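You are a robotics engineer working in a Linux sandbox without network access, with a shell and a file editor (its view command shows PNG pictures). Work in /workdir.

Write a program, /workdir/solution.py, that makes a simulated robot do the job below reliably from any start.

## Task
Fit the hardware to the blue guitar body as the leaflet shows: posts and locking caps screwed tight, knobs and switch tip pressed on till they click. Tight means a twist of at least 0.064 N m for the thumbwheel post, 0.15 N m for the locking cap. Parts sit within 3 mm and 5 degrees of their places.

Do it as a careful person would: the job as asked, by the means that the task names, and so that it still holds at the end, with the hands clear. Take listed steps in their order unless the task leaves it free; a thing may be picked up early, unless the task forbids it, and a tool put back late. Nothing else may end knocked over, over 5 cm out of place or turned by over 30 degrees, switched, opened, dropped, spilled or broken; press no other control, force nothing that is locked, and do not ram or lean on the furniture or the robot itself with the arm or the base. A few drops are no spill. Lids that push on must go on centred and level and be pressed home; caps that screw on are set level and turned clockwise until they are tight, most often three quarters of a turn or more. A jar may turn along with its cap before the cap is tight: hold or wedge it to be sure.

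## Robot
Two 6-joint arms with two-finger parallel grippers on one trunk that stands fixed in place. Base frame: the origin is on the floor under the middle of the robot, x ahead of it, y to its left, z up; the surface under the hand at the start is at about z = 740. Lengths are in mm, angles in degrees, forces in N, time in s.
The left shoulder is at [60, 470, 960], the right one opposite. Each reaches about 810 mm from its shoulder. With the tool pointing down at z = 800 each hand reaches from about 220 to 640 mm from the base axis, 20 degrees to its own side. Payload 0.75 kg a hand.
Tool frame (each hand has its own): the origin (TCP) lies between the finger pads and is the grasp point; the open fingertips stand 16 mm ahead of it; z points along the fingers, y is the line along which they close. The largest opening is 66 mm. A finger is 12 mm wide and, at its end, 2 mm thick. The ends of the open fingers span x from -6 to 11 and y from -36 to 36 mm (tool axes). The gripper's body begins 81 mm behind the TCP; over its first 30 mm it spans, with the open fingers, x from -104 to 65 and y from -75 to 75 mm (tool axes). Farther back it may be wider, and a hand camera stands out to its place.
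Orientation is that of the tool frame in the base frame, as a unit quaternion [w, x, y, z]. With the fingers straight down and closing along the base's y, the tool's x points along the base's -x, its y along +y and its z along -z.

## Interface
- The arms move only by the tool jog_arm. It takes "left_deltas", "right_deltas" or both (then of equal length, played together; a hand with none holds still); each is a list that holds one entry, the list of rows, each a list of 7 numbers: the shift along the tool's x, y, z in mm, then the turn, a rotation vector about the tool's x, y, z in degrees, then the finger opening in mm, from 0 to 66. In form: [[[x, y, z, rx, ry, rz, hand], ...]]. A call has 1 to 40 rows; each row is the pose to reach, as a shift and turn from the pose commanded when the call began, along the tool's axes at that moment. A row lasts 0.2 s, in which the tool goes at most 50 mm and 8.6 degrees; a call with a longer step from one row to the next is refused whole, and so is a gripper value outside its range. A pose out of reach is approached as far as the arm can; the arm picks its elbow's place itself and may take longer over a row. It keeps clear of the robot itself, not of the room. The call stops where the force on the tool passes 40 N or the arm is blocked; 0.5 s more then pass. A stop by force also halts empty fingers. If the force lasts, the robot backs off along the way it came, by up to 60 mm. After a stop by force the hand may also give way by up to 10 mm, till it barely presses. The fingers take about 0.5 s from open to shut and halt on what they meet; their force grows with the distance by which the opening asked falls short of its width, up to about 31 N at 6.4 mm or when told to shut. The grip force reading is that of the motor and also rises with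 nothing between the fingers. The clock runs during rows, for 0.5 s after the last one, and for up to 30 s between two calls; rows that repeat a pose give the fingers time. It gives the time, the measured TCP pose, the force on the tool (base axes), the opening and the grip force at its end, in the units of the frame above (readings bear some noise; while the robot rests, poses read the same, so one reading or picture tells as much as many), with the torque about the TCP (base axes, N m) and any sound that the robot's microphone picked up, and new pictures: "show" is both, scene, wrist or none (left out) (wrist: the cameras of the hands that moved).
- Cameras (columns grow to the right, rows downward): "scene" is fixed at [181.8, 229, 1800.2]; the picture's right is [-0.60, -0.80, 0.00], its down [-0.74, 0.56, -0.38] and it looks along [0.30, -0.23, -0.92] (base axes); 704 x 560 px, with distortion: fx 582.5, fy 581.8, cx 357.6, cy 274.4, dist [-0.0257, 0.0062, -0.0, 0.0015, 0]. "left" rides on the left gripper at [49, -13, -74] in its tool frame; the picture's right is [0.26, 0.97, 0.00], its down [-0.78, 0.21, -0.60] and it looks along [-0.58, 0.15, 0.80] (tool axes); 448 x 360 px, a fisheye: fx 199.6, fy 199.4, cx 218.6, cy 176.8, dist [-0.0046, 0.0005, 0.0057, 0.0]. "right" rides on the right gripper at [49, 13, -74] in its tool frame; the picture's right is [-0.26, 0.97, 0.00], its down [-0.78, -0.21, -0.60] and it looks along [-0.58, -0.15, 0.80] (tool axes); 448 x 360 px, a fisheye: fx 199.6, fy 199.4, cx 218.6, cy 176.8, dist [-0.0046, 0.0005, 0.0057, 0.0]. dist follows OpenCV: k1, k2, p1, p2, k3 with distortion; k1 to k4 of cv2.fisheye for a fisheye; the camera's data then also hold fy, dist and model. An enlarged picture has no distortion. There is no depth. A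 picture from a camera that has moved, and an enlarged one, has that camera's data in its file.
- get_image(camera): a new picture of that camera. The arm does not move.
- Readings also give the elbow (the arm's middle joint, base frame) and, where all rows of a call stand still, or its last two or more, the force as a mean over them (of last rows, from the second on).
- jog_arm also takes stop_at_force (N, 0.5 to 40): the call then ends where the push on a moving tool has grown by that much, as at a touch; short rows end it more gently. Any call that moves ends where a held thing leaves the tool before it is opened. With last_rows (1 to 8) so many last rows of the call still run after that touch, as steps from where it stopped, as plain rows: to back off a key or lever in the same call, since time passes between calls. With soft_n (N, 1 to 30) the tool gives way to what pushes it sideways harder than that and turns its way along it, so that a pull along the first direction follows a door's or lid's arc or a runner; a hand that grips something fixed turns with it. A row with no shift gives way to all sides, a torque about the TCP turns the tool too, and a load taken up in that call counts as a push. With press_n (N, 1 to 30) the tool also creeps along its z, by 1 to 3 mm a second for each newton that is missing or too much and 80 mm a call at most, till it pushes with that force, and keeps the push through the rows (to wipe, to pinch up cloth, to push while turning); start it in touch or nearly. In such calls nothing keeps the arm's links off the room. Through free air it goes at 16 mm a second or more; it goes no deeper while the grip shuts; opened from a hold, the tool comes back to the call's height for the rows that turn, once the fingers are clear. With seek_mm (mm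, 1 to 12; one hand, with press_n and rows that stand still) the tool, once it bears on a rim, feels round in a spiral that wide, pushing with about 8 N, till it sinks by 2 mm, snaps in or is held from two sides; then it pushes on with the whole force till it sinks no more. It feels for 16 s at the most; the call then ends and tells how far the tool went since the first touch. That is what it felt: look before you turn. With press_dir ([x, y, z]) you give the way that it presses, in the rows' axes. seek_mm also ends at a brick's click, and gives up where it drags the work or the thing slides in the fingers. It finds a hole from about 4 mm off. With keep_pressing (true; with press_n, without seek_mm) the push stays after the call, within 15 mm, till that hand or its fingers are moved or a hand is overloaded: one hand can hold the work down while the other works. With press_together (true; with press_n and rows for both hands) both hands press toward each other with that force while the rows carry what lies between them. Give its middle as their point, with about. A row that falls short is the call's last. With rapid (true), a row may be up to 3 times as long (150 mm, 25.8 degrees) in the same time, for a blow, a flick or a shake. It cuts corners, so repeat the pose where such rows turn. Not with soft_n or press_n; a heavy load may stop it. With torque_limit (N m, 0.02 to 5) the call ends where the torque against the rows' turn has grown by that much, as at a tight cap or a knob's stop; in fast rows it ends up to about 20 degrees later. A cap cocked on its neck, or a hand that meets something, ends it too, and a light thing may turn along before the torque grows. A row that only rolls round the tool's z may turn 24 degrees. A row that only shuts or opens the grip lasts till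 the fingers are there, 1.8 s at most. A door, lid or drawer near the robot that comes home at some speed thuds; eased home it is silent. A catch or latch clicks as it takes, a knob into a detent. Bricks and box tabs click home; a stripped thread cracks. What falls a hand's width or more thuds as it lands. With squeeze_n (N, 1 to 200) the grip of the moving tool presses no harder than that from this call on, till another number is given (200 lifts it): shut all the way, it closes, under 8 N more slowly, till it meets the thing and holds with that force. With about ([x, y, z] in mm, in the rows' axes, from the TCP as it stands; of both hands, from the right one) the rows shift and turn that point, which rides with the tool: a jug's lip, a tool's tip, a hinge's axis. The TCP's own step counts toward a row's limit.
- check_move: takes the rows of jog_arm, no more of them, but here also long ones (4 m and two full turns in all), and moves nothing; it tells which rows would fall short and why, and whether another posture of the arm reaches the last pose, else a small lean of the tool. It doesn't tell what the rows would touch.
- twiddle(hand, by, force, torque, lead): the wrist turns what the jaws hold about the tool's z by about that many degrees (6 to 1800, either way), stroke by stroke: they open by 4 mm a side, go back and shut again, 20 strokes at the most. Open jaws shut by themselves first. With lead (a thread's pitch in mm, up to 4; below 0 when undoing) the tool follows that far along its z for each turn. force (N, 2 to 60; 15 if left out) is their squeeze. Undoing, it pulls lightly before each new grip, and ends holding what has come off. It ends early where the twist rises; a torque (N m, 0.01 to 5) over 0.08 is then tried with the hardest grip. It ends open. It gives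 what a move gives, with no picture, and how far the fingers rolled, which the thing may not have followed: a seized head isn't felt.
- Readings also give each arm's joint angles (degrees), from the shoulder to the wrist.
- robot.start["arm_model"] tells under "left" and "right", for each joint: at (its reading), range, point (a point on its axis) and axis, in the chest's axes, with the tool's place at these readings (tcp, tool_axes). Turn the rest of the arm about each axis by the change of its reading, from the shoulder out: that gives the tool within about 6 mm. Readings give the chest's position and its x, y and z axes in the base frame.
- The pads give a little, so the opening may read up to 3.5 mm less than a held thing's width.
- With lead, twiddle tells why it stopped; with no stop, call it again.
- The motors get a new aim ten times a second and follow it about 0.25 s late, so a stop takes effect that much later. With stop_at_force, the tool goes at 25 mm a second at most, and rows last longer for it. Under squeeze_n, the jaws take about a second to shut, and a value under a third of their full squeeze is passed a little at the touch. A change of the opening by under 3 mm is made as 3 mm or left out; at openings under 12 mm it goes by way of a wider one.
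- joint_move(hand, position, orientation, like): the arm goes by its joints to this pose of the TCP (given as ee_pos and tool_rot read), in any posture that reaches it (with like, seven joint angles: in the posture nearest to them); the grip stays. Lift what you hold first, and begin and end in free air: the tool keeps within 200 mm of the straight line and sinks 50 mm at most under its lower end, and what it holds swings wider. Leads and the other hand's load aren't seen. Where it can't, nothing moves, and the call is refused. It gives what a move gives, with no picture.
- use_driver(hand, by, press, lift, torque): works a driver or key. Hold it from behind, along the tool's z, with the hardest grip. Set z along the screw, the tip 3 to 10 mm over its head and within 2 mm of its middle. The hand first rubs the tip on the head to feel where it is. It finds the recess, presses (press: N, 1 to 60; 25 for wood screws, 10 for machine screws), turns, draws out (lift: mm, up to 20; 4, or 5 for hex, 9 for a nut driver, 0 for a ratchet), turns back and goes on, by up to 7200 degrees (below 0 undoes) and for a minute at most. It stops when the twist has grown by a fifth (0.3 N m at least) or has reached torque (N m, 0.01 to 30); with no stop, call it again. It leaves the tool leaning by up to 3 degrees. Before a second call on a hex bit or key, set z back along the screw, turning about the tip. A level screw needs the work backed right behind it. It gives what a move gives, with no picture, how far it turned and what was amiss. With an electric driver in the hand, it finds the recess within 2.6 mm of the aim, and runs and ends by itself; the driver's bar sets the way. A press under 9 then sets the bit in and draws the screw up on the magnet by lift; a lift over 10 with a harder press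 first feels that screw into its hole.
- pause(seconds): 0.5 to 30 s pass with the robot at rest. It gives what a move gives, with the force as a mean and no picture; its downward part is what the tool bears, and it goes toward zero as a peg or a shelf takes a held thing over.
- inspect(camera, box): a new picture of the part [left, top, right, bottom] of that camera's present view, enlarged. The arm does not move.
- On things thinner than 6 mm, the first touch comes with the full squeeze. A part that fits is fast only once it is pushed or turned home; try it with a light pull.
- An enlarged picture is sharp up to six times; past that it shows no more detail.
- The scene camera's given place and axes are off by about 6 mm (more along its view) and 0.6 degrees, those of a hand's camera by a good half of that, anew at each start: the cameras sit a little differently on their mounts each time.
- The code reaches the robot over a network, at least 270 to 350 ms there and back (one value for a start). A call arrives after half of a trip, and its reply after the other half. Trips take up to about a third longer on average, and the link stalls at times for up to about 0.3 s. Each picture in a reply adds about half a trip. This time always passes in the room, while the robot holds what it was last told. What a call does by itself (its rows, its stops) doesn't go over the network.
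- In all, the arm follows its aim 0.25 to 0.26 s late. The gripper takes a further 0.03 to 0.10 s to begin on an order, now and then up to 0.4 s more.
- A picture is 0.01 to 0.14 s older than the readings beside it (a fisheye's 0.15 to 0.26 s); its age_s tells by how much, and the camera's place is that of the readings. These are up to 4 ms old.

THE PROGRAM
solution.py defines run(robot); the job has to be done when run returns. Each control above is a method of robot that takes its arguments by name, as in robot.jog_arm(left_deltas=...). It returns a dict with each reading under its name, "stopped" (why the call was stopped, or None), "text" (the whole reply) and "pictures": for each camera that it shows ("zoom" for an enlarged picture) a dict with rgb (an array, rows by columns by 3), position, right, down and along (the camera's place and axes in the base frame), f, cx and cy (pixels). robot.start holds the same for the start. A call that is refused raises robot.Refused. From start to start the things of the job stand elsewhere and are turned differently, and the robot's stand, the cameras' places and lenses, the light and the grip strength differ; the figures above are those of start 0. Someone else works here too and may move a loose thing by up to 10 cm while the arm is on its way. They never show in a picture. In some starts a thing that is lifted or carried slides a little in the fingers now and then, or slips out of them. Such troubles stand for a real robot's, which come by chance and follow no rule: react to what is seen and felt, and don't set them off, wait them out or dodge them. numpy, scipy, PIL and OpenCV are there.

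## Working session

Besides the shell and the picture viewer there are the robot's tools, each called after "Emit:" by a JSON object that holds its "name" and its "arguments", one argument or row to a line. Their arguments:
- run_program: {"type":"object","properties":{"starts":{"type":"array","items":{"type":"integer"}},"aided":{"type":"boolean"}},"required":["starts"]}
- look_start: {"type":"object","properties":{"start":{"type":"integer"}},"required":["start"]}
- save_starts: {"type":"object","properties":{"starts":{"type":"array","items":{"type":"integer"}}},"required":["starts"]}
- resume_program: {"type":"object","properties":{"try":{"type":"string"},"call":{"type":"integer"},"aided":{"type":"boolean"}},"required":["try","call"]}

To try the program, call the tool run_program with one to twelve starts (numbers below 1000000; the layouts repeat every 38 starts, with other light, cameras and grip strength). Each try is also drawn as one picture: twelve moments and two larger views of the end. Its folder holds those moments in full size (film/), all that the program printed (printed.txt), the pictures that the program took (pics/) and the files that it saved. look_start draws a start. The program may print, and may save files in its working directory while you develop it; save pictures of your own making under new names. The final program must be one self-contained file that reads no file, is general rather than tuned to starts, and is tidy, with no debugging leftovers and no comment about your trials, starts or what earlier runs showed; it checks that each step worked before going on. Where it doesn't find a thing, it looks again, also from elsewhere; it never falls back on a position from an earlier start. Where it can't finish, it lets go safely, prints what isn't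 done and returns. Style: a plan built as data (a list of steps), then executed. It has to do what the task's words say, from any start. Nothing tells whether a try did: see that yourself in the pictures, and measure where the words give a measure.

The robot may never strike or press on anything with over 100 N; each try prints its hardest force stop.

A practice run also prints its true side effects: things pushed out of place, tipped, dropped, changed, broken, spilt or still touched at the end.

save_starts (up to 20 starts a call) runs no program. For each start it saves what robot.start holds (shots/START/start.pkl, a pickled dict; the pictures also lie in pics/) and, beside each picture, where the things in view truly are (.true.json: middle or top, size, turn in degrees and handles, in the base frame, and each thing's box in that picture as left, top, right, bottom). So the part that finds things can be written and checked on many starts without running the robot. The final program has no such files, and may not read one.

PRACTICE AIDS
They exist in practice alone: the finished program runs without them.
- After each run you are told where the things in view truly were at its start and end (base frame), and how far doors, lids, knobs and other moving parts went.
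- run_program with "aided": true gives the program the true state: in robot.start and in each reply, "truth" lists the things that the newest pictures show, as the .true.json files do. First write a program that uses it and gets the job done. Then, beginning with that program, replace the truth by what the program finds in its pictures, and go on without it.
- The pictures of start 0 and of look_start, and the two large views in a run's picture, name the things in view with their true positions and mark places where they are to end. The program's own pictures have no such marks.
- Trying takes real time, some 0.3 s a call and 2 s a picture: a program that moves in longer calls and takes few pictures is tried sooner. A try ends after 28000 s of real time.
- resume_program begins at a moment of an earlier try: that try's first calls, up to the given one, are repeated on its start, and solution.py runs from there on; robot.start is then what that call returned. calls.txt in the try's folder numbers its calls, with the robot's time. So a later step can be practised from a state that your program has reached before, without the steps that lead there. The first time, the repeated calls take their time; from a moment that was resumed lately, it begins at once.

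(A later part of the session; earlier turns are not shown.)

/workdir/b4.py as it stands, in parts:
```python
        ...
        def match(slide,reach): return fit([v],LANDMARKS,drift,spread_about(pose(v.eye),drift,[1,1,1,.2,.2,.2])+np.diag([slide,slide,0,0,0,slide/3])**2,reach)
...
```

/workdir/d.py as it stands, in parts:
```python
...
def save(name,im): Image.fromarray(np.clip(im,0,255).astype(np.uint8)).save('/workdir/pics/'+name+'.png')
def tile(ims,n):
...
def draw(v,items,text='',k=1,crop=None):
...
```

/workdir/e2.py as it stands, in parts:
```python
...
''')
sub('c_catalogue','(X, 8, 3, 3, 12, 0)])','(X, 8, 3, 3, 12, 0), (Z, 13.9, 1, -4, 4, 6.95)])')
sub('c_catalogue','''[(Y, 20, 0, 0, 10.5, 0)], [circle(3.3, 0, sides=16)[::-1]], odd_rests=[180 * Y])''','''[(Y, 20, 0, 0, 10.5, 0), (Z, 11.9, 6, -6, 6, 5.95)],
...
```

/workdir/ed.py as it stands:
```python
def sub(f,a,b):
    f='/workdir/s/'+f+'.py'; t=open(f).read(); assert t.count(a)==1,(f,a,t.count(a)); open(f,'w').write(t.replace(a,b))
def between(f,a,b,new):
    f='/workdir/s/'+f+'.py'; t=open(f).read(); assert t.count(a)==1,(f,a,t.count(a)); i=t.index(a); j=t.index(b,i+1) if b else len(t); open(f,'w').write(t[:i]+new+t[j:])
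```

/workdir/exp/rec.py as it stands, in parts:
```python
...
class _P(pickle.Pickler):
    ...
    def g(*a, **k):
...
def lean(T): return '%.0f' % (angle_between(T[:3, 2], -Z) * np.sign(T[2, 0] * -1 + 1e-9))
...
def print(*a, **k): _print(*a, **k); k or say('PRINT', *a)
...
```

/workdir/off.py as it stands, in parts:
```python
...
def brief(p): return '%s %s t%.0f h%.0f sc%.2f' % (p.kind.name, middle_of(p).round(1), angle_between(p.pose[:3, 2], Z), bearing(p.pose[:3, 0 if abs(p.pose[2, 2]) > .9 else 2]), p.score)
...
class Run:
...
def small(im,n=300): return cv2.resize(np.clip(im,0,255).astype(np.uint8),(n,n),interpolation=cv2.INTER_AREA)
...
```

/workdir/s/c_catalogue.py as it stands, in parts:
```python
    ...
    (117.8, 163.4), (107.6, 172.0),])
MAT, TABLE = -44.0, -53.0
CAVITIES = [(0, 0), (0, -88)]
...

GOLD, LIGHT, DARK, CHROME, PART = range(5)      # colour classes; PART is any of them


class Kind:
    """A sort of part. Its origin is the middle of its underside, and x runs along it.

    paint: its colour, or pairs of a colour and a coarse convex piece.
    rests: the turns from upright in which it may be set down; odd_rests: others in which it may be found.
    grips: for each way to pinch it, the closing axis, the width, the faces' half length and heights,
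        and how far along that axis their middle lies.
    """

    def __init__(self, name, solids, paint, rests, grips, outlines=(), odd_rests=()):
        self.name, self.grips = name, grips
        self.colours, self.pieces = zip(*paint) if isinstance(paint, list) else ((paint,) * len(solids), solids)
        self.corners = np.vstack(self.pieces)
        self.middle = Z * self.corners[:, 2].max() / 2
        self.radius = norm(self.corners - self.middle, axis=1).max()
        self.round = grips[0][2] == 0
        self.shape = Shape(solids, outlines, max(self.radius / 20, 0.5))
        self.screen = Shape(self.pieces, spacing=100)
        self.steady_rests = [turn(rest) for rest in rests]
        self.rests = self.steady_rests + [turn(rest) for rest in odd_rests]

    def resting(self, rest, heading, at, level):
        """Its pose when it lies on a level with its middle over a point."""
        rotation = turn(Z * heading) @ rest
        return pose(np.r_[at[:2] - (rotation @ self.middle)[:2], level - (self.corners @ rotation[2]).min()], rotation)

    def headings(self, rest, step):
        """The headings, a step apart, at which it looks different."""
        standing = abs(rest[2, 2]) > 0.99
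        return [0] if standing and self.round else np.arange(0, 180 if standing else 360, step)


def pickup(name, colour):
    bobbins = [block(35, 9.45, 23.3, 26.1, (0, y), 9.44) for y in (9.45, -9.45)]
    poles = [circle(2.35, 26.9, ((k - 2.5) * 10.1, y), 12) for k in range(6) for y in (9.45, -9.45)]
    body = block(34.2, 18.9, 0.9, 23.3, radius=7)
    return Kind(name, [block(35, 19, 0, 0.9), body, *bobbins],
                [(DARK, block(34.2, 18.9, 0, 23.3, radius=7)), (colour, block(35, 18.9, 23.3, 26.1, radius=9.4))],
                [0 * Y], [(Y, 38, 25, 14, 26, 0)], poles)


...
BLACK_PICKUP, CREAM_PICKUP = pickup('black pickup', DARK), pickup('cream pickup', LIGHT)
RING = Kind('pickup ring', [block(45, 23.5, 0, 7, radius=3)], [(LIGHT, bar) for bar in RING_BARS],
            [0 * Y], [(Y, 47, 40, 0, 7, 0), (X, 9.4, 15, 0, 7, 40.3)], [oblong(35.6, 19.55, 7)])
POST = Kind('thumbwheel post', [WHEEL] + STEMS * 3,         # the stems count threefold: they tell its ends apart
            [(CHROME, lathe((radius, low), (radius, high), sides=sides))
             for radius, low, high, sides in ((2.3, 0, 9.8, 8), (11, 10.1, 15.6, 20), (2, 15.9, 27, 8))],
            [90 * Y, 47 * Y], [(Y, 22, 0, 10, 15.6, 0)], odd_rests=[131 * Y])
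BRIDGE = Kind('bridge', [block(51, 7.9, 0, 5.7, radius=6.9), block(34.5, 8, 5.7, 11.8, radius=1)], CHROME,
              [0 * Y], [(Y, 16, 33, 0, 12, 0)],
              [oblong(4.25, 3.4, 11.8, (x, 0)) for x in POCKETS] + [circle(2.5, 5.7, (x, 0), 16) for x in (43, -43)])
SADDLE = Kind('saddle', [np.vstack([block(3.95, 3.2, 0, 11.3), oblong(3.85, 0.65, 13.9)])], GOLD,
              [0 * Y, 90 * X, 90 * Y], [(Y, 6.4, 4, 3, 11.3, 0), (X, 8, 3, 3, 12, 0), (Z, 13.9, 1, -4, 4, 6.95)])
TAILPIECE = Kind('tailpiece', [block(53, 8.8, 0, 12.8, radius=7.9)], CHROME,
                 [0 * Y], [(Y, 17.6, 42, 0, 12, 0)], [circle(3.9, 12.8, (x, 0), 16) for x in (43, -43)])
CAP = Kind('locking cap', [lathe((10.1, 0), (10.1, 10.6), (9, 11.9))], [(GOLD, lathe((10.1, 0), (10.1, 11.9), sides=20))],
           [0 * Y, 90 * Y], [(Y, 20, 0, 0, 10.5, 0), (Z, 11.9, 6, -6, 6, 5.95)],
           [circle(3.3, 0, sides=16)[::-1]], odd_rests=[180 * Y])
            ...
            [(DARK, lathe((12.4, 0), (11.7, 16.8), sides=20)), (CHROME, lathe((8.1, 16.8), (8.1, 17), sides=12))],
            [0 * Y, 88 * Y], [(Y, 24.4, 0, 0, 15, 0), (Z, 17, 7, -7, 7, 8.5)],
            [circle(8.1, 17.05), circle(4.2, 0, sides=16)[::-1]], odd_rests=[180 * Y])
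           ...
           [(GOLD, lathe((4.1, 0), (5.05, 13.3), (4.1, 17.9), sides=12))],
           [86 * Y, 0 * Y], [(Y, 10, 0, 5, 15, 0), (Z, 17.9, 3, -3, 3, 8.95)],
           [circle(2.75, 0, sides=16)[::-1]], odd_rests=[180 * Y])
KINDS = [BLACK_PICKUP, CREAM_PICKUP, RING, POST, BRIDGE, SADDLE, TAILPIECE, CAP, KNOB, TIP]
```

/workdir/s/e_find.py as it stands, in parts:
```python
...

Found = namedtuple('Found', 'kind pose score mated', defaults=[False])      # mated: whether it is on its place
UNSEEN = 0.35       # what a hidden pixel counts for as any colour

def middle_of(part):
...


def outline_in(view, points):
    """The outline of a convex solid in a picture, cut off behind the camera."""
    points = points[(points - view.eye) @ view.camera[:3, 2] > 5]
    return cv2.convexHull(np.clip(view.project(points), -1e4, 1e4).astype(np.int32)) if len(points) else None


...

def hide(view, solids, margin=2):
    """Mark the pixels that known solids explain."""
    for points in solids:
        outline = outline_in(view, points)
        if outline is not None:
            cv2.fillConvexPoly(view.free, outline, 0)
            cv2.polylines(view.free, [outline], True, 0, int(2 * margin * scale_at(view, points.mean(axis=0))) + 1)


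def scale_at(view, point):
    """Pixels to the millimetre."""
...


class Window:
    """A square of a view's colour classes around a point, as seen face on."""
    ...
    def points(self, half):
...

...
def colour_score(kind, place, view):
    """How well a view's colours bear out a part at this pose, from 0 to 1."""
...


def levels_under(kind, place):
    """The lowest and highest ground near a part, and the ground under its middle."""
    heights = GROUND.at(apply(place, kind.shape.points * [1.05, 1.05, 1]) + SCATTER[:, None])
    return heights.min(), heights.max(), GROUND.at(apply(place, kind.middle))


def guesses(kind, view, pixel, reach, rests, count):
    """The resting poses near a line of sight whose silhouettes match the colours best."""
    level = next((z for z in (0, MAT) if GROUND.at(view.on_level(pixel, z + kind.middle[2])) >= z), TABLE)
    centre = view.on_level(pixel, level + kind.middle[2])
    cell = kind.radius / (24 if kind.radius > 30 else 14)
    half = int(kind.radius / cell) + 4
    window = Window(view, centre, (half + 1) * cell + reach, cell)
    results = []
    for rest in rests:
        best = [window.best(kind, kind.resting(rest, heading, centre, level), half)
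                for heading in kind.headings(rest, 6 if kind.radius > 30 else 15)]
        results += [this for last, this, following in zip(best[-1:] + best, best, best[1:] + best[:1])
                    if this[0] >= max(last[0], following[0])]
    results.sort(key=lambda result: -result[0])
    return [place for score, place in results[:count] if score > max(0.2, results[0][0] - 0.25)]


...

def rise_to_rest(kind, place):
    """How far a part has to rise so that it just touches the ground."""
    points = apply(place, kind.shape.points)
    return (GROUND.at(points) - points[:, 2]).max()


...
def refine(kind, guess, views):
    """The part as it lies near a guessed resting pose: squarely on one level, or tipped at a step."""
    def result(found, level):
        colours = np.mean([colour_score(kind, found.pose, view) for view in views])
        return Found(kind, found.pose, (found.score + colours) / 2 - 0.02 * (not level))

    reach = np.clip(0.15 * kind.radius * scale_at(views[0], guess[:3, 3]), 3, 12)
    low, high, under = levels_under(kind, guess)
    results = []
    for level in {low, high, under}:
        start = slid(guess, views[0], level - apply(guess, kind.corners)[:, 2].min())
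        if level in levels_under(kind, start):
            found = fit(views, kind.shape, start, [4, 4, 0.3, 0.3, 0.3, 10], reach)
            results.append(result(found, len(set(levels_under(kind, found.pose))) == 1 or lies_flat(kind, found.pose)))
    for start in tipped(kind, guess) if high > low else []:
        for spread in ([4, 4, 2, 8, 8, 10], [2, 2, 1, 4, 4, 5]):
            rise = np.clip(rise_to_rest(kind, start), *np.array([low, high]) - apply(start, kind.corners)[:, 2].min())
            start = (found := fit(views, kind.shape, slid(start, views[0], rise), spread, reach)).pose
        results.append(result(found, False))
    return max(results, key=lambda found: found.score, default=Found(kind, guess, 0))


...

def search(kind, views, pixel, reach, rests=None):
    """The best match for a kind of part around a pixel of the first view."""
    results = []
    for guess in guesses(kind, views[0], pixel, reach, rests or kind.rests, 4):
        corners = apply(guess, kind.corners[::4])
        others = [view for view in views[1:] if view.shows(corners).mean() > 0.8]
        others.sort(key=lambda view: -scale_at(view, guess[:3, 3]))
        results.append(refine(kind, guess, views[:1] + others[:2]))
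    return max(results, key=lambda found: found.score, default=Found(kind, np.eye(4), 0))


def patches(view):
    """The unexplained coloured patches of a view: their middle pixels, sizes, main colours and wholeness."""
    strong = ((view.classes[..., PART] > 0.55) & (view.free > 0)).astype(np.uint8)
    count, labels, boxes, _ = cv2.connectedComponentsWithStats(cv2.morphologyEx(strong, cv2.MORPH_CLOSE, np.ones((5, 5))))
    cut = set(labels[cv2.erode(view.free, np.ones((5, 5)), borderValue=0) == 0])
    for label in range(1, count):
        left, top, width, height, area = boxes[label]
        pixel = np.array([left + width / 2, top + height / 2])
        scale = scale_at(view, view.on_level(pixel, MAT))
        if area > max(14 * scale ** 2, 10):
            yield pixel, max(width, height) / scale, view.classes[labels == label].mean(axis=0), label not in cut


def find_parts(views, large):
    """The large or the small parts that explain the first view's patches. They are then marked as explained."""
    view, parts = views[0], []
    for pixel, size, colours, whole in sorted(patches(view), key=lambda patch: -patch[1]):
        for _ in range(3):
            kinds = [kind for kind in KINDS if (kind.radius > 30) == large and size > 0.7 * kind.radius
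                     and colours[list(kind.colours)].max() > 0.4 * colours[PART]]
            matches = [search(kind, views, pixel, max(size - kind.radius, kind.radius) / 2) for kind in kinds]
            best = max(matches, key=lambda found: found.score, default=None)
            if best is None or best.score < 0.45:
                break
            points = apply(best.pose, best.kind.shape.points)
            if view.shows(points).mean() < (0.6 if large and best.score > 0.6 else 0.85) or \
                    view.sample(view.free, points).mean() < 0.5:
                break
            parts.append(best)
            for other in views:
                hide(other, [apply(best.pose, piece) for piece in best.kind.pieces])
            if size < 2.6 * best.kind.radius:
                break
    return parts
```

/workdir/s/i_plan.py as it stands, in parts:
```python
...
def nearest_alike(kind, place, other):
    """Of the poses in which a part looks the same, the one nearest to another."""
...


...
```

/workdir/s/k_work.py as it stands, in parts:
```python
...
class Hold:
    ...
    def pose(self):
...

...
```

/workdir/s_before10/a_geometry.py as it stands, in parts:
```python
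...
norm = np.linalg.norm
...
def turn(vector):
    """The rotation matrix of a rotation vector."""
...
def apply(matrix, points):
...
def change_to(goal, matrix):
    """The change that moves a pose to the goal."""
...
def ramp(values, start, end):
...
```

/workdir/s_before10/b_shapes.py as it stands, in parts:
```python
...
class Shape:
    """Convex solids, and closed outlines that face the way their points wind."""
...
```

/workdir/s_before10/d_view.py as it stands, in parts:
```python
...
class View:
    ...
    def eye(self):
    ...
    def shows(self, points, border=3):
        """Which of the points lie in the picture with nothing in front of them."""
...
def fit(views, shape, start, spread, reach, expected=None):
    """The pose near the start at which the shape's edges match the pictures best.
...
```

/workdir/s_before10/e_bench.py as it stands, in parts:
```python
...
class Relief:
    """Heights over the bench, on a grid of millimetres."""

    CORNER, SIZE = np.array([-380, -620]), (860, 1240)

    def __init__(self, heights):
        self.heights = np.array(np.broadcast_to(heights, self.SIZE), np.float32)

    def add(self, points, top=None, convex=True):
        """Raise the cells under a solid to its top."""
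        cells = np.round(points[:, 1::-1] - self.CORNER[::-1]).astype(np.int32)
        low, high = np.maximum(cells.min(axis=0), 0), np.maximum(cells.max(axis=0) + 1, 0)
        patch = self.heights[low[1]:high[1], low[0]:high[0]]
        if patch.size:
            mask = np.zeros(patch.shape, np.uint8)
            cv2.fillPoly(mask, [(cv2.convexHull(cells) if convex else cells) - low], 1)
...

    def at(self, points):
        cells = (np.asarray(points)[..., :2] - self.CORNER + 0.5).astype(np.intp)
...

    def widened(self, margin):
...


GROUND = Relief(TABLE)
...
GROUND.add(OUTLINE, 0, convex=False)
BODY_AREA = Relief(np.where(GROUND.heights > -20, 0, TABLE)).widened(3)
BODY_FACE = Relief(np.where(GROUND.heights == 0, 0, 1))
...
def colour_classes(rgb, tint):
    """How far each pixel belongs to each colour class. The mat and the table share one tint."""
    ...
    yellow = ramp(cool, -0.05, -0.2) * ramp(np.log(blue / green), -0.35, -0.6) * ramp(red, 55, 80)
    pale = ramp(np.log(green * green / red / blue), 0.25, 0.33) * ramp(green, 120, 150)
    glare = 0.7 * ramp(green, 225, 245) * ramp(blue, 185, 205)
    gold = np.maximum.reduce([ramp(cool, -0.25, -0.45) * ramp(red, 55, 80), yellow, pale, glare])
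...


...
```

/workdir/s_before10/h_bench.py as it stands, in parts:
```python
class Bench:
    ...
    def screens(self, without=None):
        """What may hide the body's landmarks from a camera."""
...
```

View /workdir/pics/a.png

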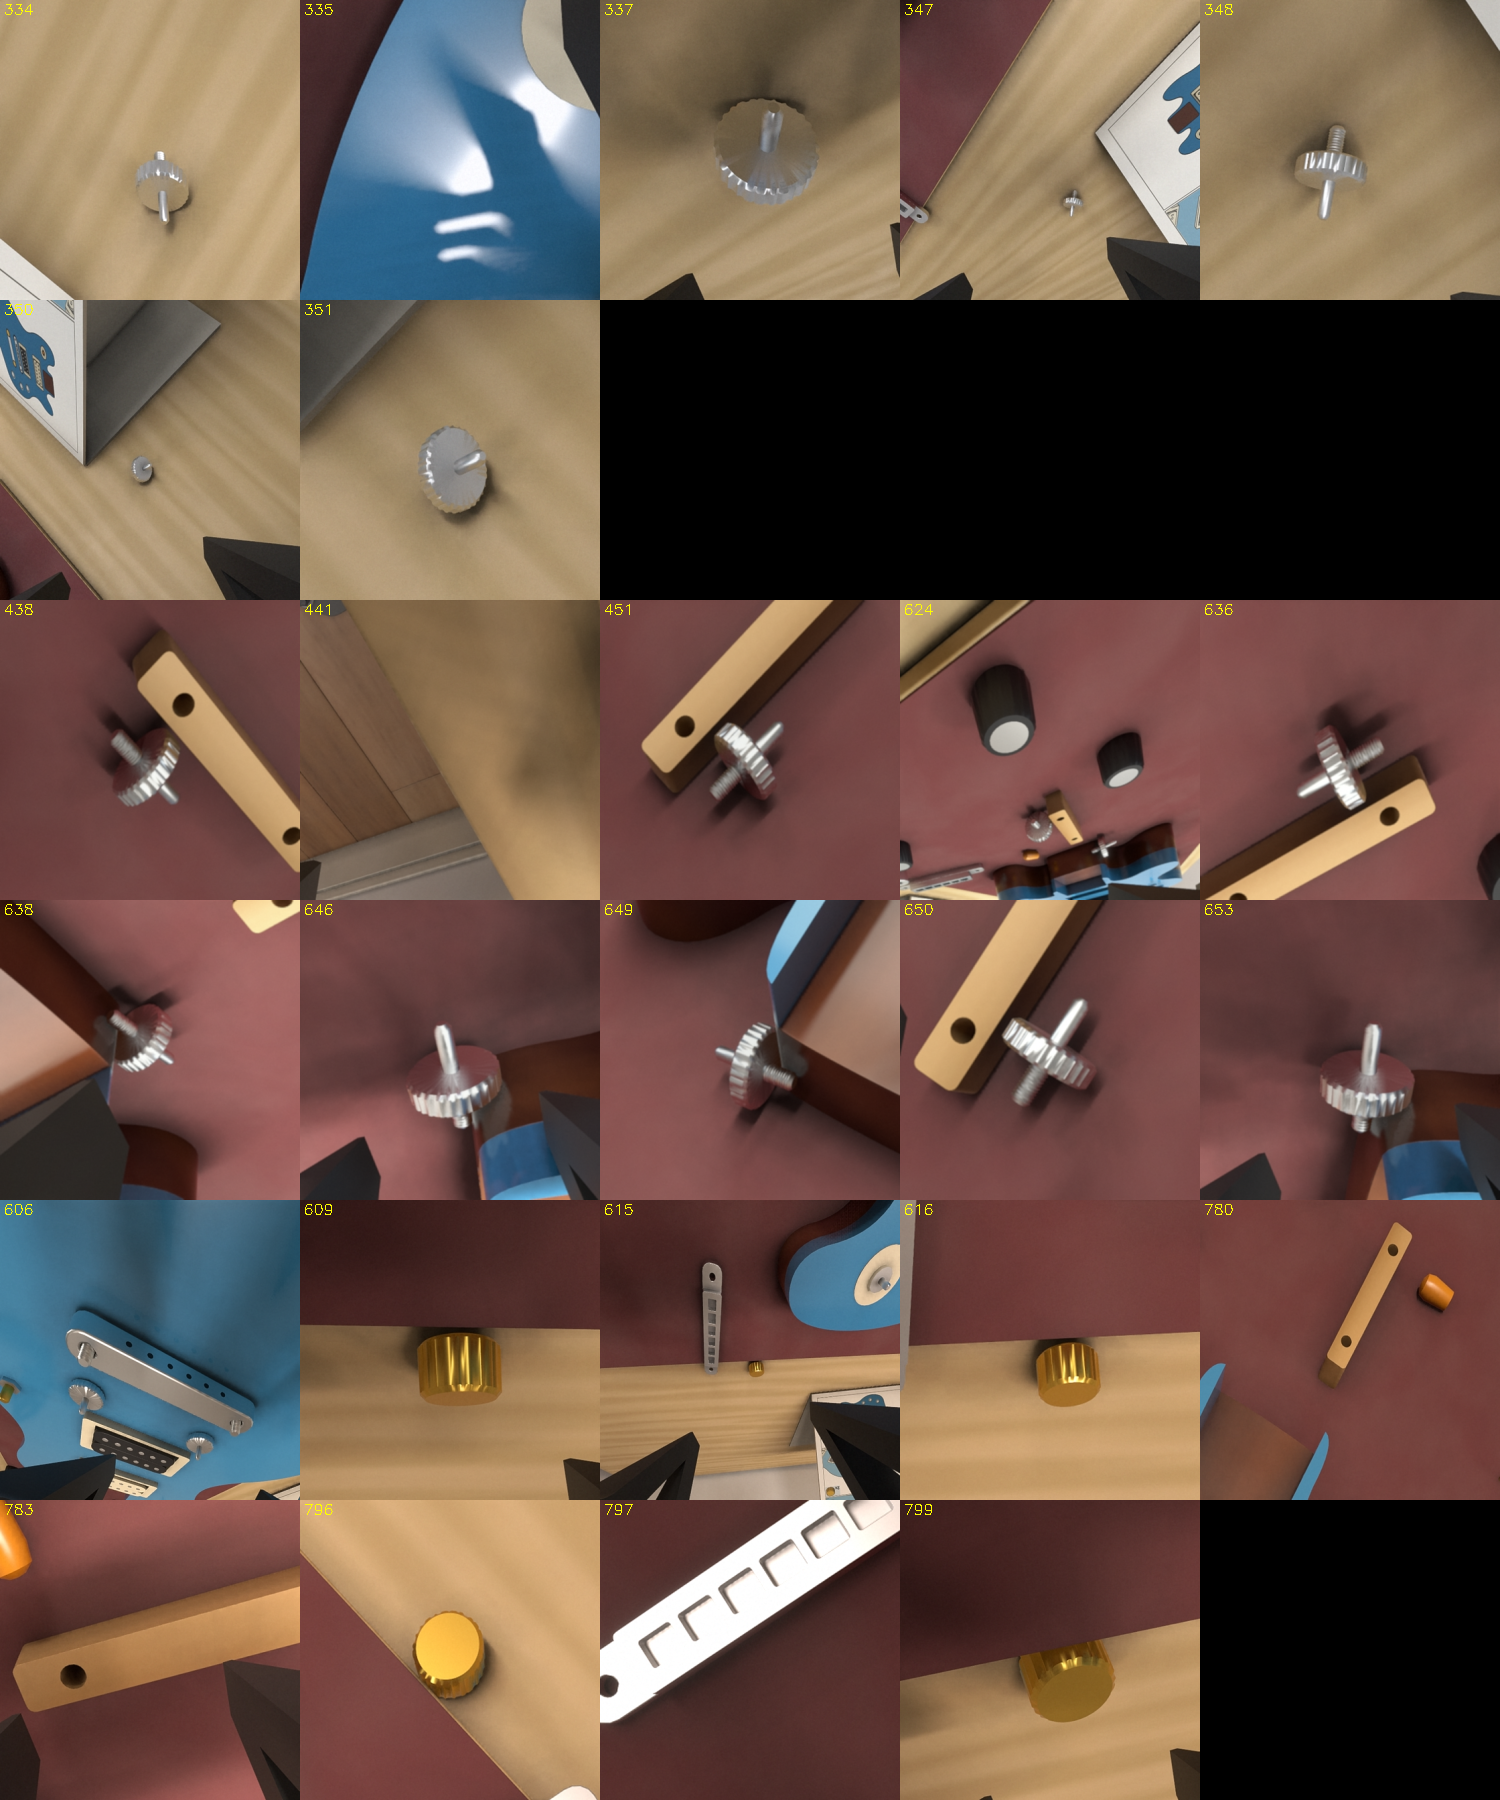

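```bash
cd /workdir && rm -rf s_before11 && cp -r s s_before11 && cat > p1.py <<'EOF'
from ed import *
# ---- catalogue
between('c_catalogue','GOLD, LIGHT, DARK','def pickup(','''GOLD, LIGHT, DARK, CHROME, PART = range(5)      # colour classes; PART is any of them

# A way to pinch a part: the closing axis, the width, the faces' half length and heights,
# how far along that axis their middle lies, and how much it is to be avoided.
Grip = namedtuple('Grip', 'axis width half low high offset toll', defaults=[0, 0])


class Kind:
    """A sort of part. Its origin is the middle of its underside, and x runs along it.

    paint: its colour, or pairs of a colour and a coarse convex piece.
    rests: the turns from upright in which it may be set down; odd_rests: others in which it may be found.
    """

    def __init__(self, name, solids, paint, rests, grips, outlines=(), odd_rests=()):
        self.name, self.grips = name, [Grip(*grip) for grip in grips]
        self.colours, self.pieces = zip(*paint) if isinstance(paint, list) else ((paint,) * len(solids), solids)
        self.corners = np.vstack(self.pieces)
        self.middle = Z * self.corners[:, 2].max() / 2
        self.radius = norm(self.corners - self.middle, axis=1).max()
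        self.round, self.large = self.grips[0].half == 0, self.radius > 30
        self.shape = Shape(solids, outlines, max(self.radius / 20, 0.5))
        self.screen = Shape(self.pieces, spacing=100)
        self.steady_rests = [turn(rest) for rest in rests]
        self.rests = self.steady_rests + [turn(rest) for rest in odd_rests]

    def resting(self, rest, heading, at, level):
        """Its pose when it lies on a level with its middle over a point."""
        rotation = turn(Z * heading) @ rest
        return pose(np.r_[at[:2] - (rotation @ self.middle)[:2], level - (self.corners @ rotation[2]).min()], rotation)

    def headings(self, rest, step):
        """The headings, a step apart, at which it looks different."""
        standing = abs(rest[2, 2]) > 0.99
        return [0] if standing and self.round else np.arange(0, 180 if standing else 360, step)

    def turns(self):
        """Turns spread evenly over all the ways in which it may lie or lean."""
        rests = [turn(Y * tilt) @ turn(Z * side) for tilt in np.arange(0, 181, 22.5)
                 for sides in [1 if self.round else max(round(6 * np.sin(np.radians(tilt))) // 2 * 2, 1)]
                 for side in np.arange(sides) * 180 / sides]
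        return [turn(Z * heading) @ rest for rest in rests for heading in self.headings(rest, 10 if self.large else 20)]

    def resembles(self, other):
        return 0.5 < other.radius / self.radius < 2


''')
sub('c_catalogue',"[0 * Y], [(Y, 38, 25, 14, 26, 0)], poles)","[0 * Y], [(Y, 38, 25, 14, 26), (Z, 26.5, 12, -6, 6, 13.3, 3)], poles)")
sub('c_catalogue',"[(Y, 47, 40, 0, 7, 0), (X, 9.4, 15, 0, 7, 40.3)]","[(Y, 47, 40, 0, 7), (X, 9.4, 15, 0, 7, 40.3, 1)]")
sub('c_catalogue',"[90 * Y, 47 * Y], [(Y, 22, 0, 10, 15.6, 0)], odd_rests=[131 * Y])","[90 * Y, 47 * Y], [(Y, 22, 0, 10, 15.6), (Y, 4, 0, 19, 26, 0, 5), (Z, 6.1, 4, 5, 10.5, 12.85, 3)],\n            odd_rests=[131 * Y])")
sub('c_catalogue',"[(Y, 16, 33, 0, 12, 0)],","[(Y, 16, 33, 0, 12), (Z, 11.8, 8, -6, 6, 5.9, 3)],")
sub('c_catalogue',"[(Y, 6.4, 4, 3, 11.3, 0), (X, 8, 3, 3, 12, 0), (Z, 13.9, 1, -4, 4, 6.95)]","[(Y, 6.4, 4, 3, 11.3), (X, 8, 3, 3, 12), (Z, 13.9, 1, -4, 4, 6.95, 3)]")
sub('c_catalogue',"[0 * Y], [(Y, 17.6, 42, 0, 12, 0)], [circle","[0 * Y], [(Y, 17.6, 42, 0, 12), (Z, 12.8, 8, -6, 6, 6.4, 3)],\n                 [circle")
sub('c_catalogue',"[(Y, 20, 0, 0, 10.5, 0), (Z, 11.9, 6, -6, 6, 5.95)]","[(Y, 20, 0, 0, 10.5), (Z, 11.9, 6, -6, 6, 5.95, 3)]")
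sub('c_catalogue',"[(Y, 24.4, 0, 0, 15, 0), (Z, 17, 7, -7, 7, 8.5)]","[(Y, 24.4, 0, 0, 15), (Z, 17, 7, -7, 7, 8.5, 3)]")
sub('c_catalogue',"[(Y, 10, 0, 5, 15, 0), (Z, 17.9, 3, -3, 3, 8.95)]","[(Y, 10, 0, 5, 15), (Z, 17.9, 3, -3, 3, 8.95, 3)]")
sub('c_catalogue',"MAT, TABLE = -44.0, -53.0","MAT, TABLE, WALL = -44.0, -53.0, -630")
# ---- bench
sub('e_bench',"np.array([-380, -620]), (860, 1240)","np.array([-380, -640]), (860, 1260)")
sub('e_bench',"BODY_AREA = ","GROUND_CORE = Relief(-Relief(-GROUND.heights).widened(3).heights)\nBODY_AREA = ")
sub('e_bench',"ramp(green, 120, 150)\n","ramp(green, 120, 150) * ramp(blue / red, 1.2, 1)\n")
# ---- finding
sub('e_find',"""Found = namedtuple('Found', 'kind pose score mated', defaults=[False])      # mated: whether it is on its place
""","""# A part as it was seen. mated: whether it is on its place. studied: whether it was seen from two sides.
Found = namedtuple('Found', 'kind pose score mated studied', defaults=[False, False])
""")
sub('e_find',"""def outline_in(""","""def best_of(matches, default=None):
    return max(matches, key=lambda match: match.score, default=default)


def outline_in(""")
sub('e_find',"(24 if kind.radius > 30 else 14)","(24 if kind.large else 14)")
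sub('e_find',"6 if kind.radius > 30 else 15","6 if kind.large else 15")
sub('e_find',"""        colours = np.mean([colour_score(kind, found.pose, view) for view in views])
        return Found(kind, found.pose, (found.score + colours) / 2 - 0.02 * (not level))
""","""        points = apply(found.pose, kind.shape.points)
        sunk = (GROUND_CORE.at(points) > points[:, 2] + 4).any()
        return rated(kind, found, views, 0.02 * (not level) + 0.1 * sunk)
""")
sub('e_find',"""def levels_under(""","""def rated(kind, found, views, doubt=0):
    \"\"\"A fitted part, scored by both its edges and its colours.\"\"\"
    colours = np.mean([colour_score(kind, found.pose, view) for view in views])
    return Found(kind, found.pose, (found.score + colours) / 2 - doubt)


def reach_for(kind, place, view):
    \"\"\"How many pixels off the edges of a roughly placed part may be.\"\"\"
    return np.clip(0.15 * kind.radius * scale_at(view, place[:3, 3]), 3, 12)


def levels_under(""")
sub('e_find',"    reach = np.clip(0.15 * kind.radius * scale_at(views[0], guess[:3, 3]), 3, 12)\n","    reach = reach_for(kind, guess, views[0])\n")
sub('e_find',"    return max(results, key=lambda found: found.score, default=Found(kind, guess, 0))","    return best_of(results, Found(kind, guess, 0))")
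between('e_find','def search(','def patches(','''def search(kind, views, pixel, reach):
    """The best match for a kind of part that rests on the ground around a pixel of the first view."""
    results = []
    for guess in guesses(kind, views[0], pixel, reach):
        others = [view for view in views[1:] if view.shows(apply(guess, kind.corners[::4])).mean() > 0.8]
        results.append(refine(kind, guess, views[:1] + others))
    return best_of(results, Found(kind, np.eye(4), 0))


def loose_guesses(kind, view, point, reach):
    """The best matches for a kind of part in any pose around a point, at a distance that is yet uncertain."""
    window, places = Window(view, point, 1.36 * kind.radius + reach, kind.radius / 14), []
    matches = sorted((window.best(kind, pose(point, rotation) @ pose(-kind.middle), 18) for rotation in kind.turns()),
                     key=lambda match: -match[0] - 0.03 * match[1][2, 2])
    for score, place in matches[:80]:
        if score > 0.25 and len(places) < 14 and all(
                norm(change_to(nearest_alike(kind, place, other), other) / np.repeat([kind.radius / 2, 30], 3)) > 1
                for other in places):
            places.append(place)
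    results = []
    for place in places:
        for stretch in (2, 1):
            found = fit([view], kind.shape, place, [4, 4, kind.radius / 8, 12, 12, 12], stretch * reach_for(kind, place, view))
            place = found.pose
        results.append(rated(kind, found, [view]))
    return sorted(results, key=lambda found: -found.score)[:5]


def cross_checked(guess, first, second):
    """A guess from one view, at the distance at which another view bears it out."""
    kind, middle = guess.kind, middle_of(guess)
    _, other = Window(second, middle, 1.36 * kind.radius + 18, kind.radius / 14).best(kind, guess.pose, 18)
    sights = np.array([middle - first.eye, second.eye - apply(other, kind.middle)]).T
    place = pose(sights[:, 0] * (np.linalg.lstsq(sights, second.eye - first.eye, rcond=None)[0][0] - 1)) @ guess.pose
    place = fit([first, second], kind.shape, place, [3, 3, 3, 8, 8, 8], reach_for(kind, place, first)).pose
    singles = [rated(kind, fit([view], kind.shape, place, [1, 1, 1, 2, 2, 2], 2 * scale_at(view, middle)), [view])
               for view in (first, second)]
    scores = [single.score for single in singles]
    doubt = 0.02 * (1 - place[2, 2]) + 0.2 * (rise_to_rest(kind, place, GROUND_CORE) > 18)
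    return Found(kind, place, (min(scores) + np.mean(scores)) / 2 - doubt, studied=True)


''')
sub('e_find',"def guesses(kind, view, pixel, reach, rests, count):","def guesses(kind, view, pixel, reach):")
sub('e_find',"    for rest in rests:\n","    for rest in kind.rests:\n")
sub('e_find',"results[:count] if","results[:4] if")
sub('e_find','''def rise_to_rest(kind, place):''','''def rise_to_rest(kind, place, ground=GROUND):''')
sub('e_find',"return (GROUND.at(points) - points[:, 2]).max()","return (ground.at(points) - points[:, 2]).max()")
sub('e_find',"""            kinds = [kind for kind in KINDS if (kind.radius > 30) == large and size > 0.7 * kind.radius
                     and colours[list(kind.colours)].max() > 0.4 * colours[PART]]
            matches = [search(kind, views, pixel, max(size - kind.radius, kind.radius) / 2) for kind in kinds]
            best = max(matches, key=lambda found: found.score, default=None)
""","""            best = best_of(match_patch(kind, views, pixel, size, colours) for kind in KINDS if kind.large == large)
""")
sub('e_find',"            if best is None or best.score < 0.45:","            if best.score < 0.45:")
sub('e_find',"def find_parts(",'''def match_patch(kind, views, pixel, size, colours):
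    """The best match for a kind of part in a patch, if that is large enough and has its colour."""
    if size < 0.7 * kind.radius or colours[list(kind.colours)].max() < 0.4 * colours[PART]:
        return Found(kind, np.eye(4), 0)
    return search(kind, views, pixel, max(size - kind.radius, kind.radius) / 2)


def find_parts(''')
sub('e_find',"def hide(view,",'''def single_out(view, kind, known):
    """Give a view its colour classes with only one kind's colours counting as a part's, wherever they show."""
    view.classes = colour_classes(view.rgb, view.tint)
    view.classes[..., PART] = view.classes[..., kind.colours].max(axis=2)
    view.free = np.ones(view.size[::-1], np.uint8)
    hide(view, [apply(place, solid) for shape, place, _ in view.screens for solid in shape.solids] + known)


def hide(view,''')
EOF
python3 p1.py && cat > b5.py <<'EOF'
from off import *
CASES=[('013_start6',BLACK_PICKUP,127,133,(-30,282,-31)),('013_start6',BLACK_PICKUP,137,139,(-30,282,-31)),('013_start18',BLACK_PICKUP,119,123,(0,0,0)),('013_start18',BLACK_PICKUP,116,126,(0,0,0)),
('013_start10',CREAM_PICKUP,120,125,(-34,-62,13)),('013_start10',CREAM_PICKUP,120,108,(-20,-70,13)),('013_start4',CAP,796,799,(179,-219,-45)),('013_start4',CAP,796,609,(179,-219,-45)),('013_start18',POST,649,646,(-35,-192,-33)),('013_start18',POST,638,653,(-35,-192,-33)),
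('013_start18',POST,438,451,(3,-305,-33)),('013_start8',POST,348,351,(282,-204,-42)),('013_start4',CAP,780,783,(-15,-294,-20)),('013_start4',BRIDGE,615,50,(129,-268,-38)),('013_start4',TAILPIECE,615,50,(129,-268,-38))]
ims=[]; RR={}
for run,kind,a,b,p in CASES:
    R=RR.setdefault(run,None) or Run(run); RR[run]=R; V=[R.view(a),R.view(b)]; t=time.process_time()
    for v in V: v.screens=v.screens[:1]; single_out(v,kind,[])
    G_=loose_guesses(kind,V[0],np.array(p,float),25); t1=time.process_time()
    C=[cross_checked(g,*V) for g in G_]; best=best_of(C)
    print(run,a,b,len(kind.turns()),'%.1f %.1f'%(t1-t,time.process_time()-t1),np.round([g.score for g in G_],2),np.round([g.score for g in C],2),best and brief(best))
    if best: ims+=[small(draw(v,[(kind.shape,best.pose)],'%.2f'%best.score)) for v in V]
save('a',tile(ims,6))
EOF
python3 b5.py
```

```text
013_start6 127 133 1116 1.4 0.2 [0.51 0.51 0.5  0.41 0.41] [0.36 0.48 0.35 0.37 0.34] black pickup [-36.1 282.2 -24.6] t11 h167 sc0.48
013_start6 137 139 1116 1.4 0.2 [0.54 0.53 0.49 0.48 0.46] [0.29 0.48 0.4  0.38 0.33] black pickup [-37.  282.2 -19.8] t1 h167 sc0.48
013_start18 119 123 1116 1.4 0.2 [0.55 0.44 0.41 0.33 0.3 ] [0.06 0.22 0.5  0.1  0.03] black pickup [10.4 -3.4  8.4] t20 h-180 sc0.50
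013_start18 116 126 1116 1.4 0.2 [0.65 0.64 0.64 0.63 0.6 ] [0.13 0.58 0.58 0.58 0.24] black pickup [13.7 -0.8  7.2] t163 h180 sc0.58
013_start10 120 125 1116 1.4 0.1 [0.5  0.49 0.34 0.17] [ 0.46  0.46  0.35 -0.09] cream pickup [-22.8 -61.2  14. ] t2 h-23 sc0.46
013_start10 120 108 1116 1.4 0.1 [0.5  0.49 0.17] [ 0.53  0.53 -0.24] cream pickup [-22.5 -61.   13.3] t1 h-23 sc0.53
013_start4 796 799 128 0.2 0.1 [0.81 0.78 0.71 0.69 0.68] [0.66 0.67 0.53 0.66 0.48] locking cap [ 178.6 -220.1  -46. ] t2 h114 sc0.67
013_start4 796 609 128 0.2 0.1 [0.81 0.78 0.71 0.69 0.68] [0.45 0.45 0.39 0.45 0.38] locking cap [ 178.3 -220.7  -44.5] t2 h-0 sc0.45
013_start18 649 646 128 0.5 0.2 [0.62 0.6  0.55 0.51 0.51] [0.58 0.55 0.5  0.26 0.26] thumbwheel post [ -35.8 -191.3  -34.6] t98 h-176 sc0.58
013_start18 638 653 128 0.5 0.2 [0.64 0.63 0.63 0.56 0.55] [0.57 0.59 0.58 0.46 0.57] thumbwheel post [ -36.8 -190.8  -32.1] t95 h-177 sc0.59
013_start18 438 451 128 0.5 0.3 [0.71 0.65 0.65 0.58 0.56] [0.7  0.65 0.64 0.46 0.47] thumbwheel post [   3.8 -304.4  -33.8] t91 h90 sc0.70
013_start8 348 351 128 0.5 0.2 [0.61 0.59 0.52 0.45 0.42] [0.63 0.61 0.52 0.47 0.45] thumbwheel post [ 283.8 -203.4  -43.8] t45 h-61 sc0.63
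013_start4 780 783 128 0.2 0.1 [0.5  0.36 0.36 0.35 0.31] [0.33 0.18 0.26 0.31 0.2 ] locking cap [ -46.6 -322.1  -44. ] t43 h-84 sc0.33
013_start4 615 50 1116 1.2 0.1 [0.84 0.83 0.82 0.81 0.71] [0.67 0.57 0.53 0.67 0.49] bridge [ 130.2 -270.6  -37.3] t1 h-10 sc0.67
013_start4 615 50 1116 1.0 0.1 [0.83 0.81 0.8  0.8  0.79] [0.66 0.65 0.68 0.56 0.55] tailpiece [ 129.9 -270.5  -40.7] t5 h170 sc0.68
```

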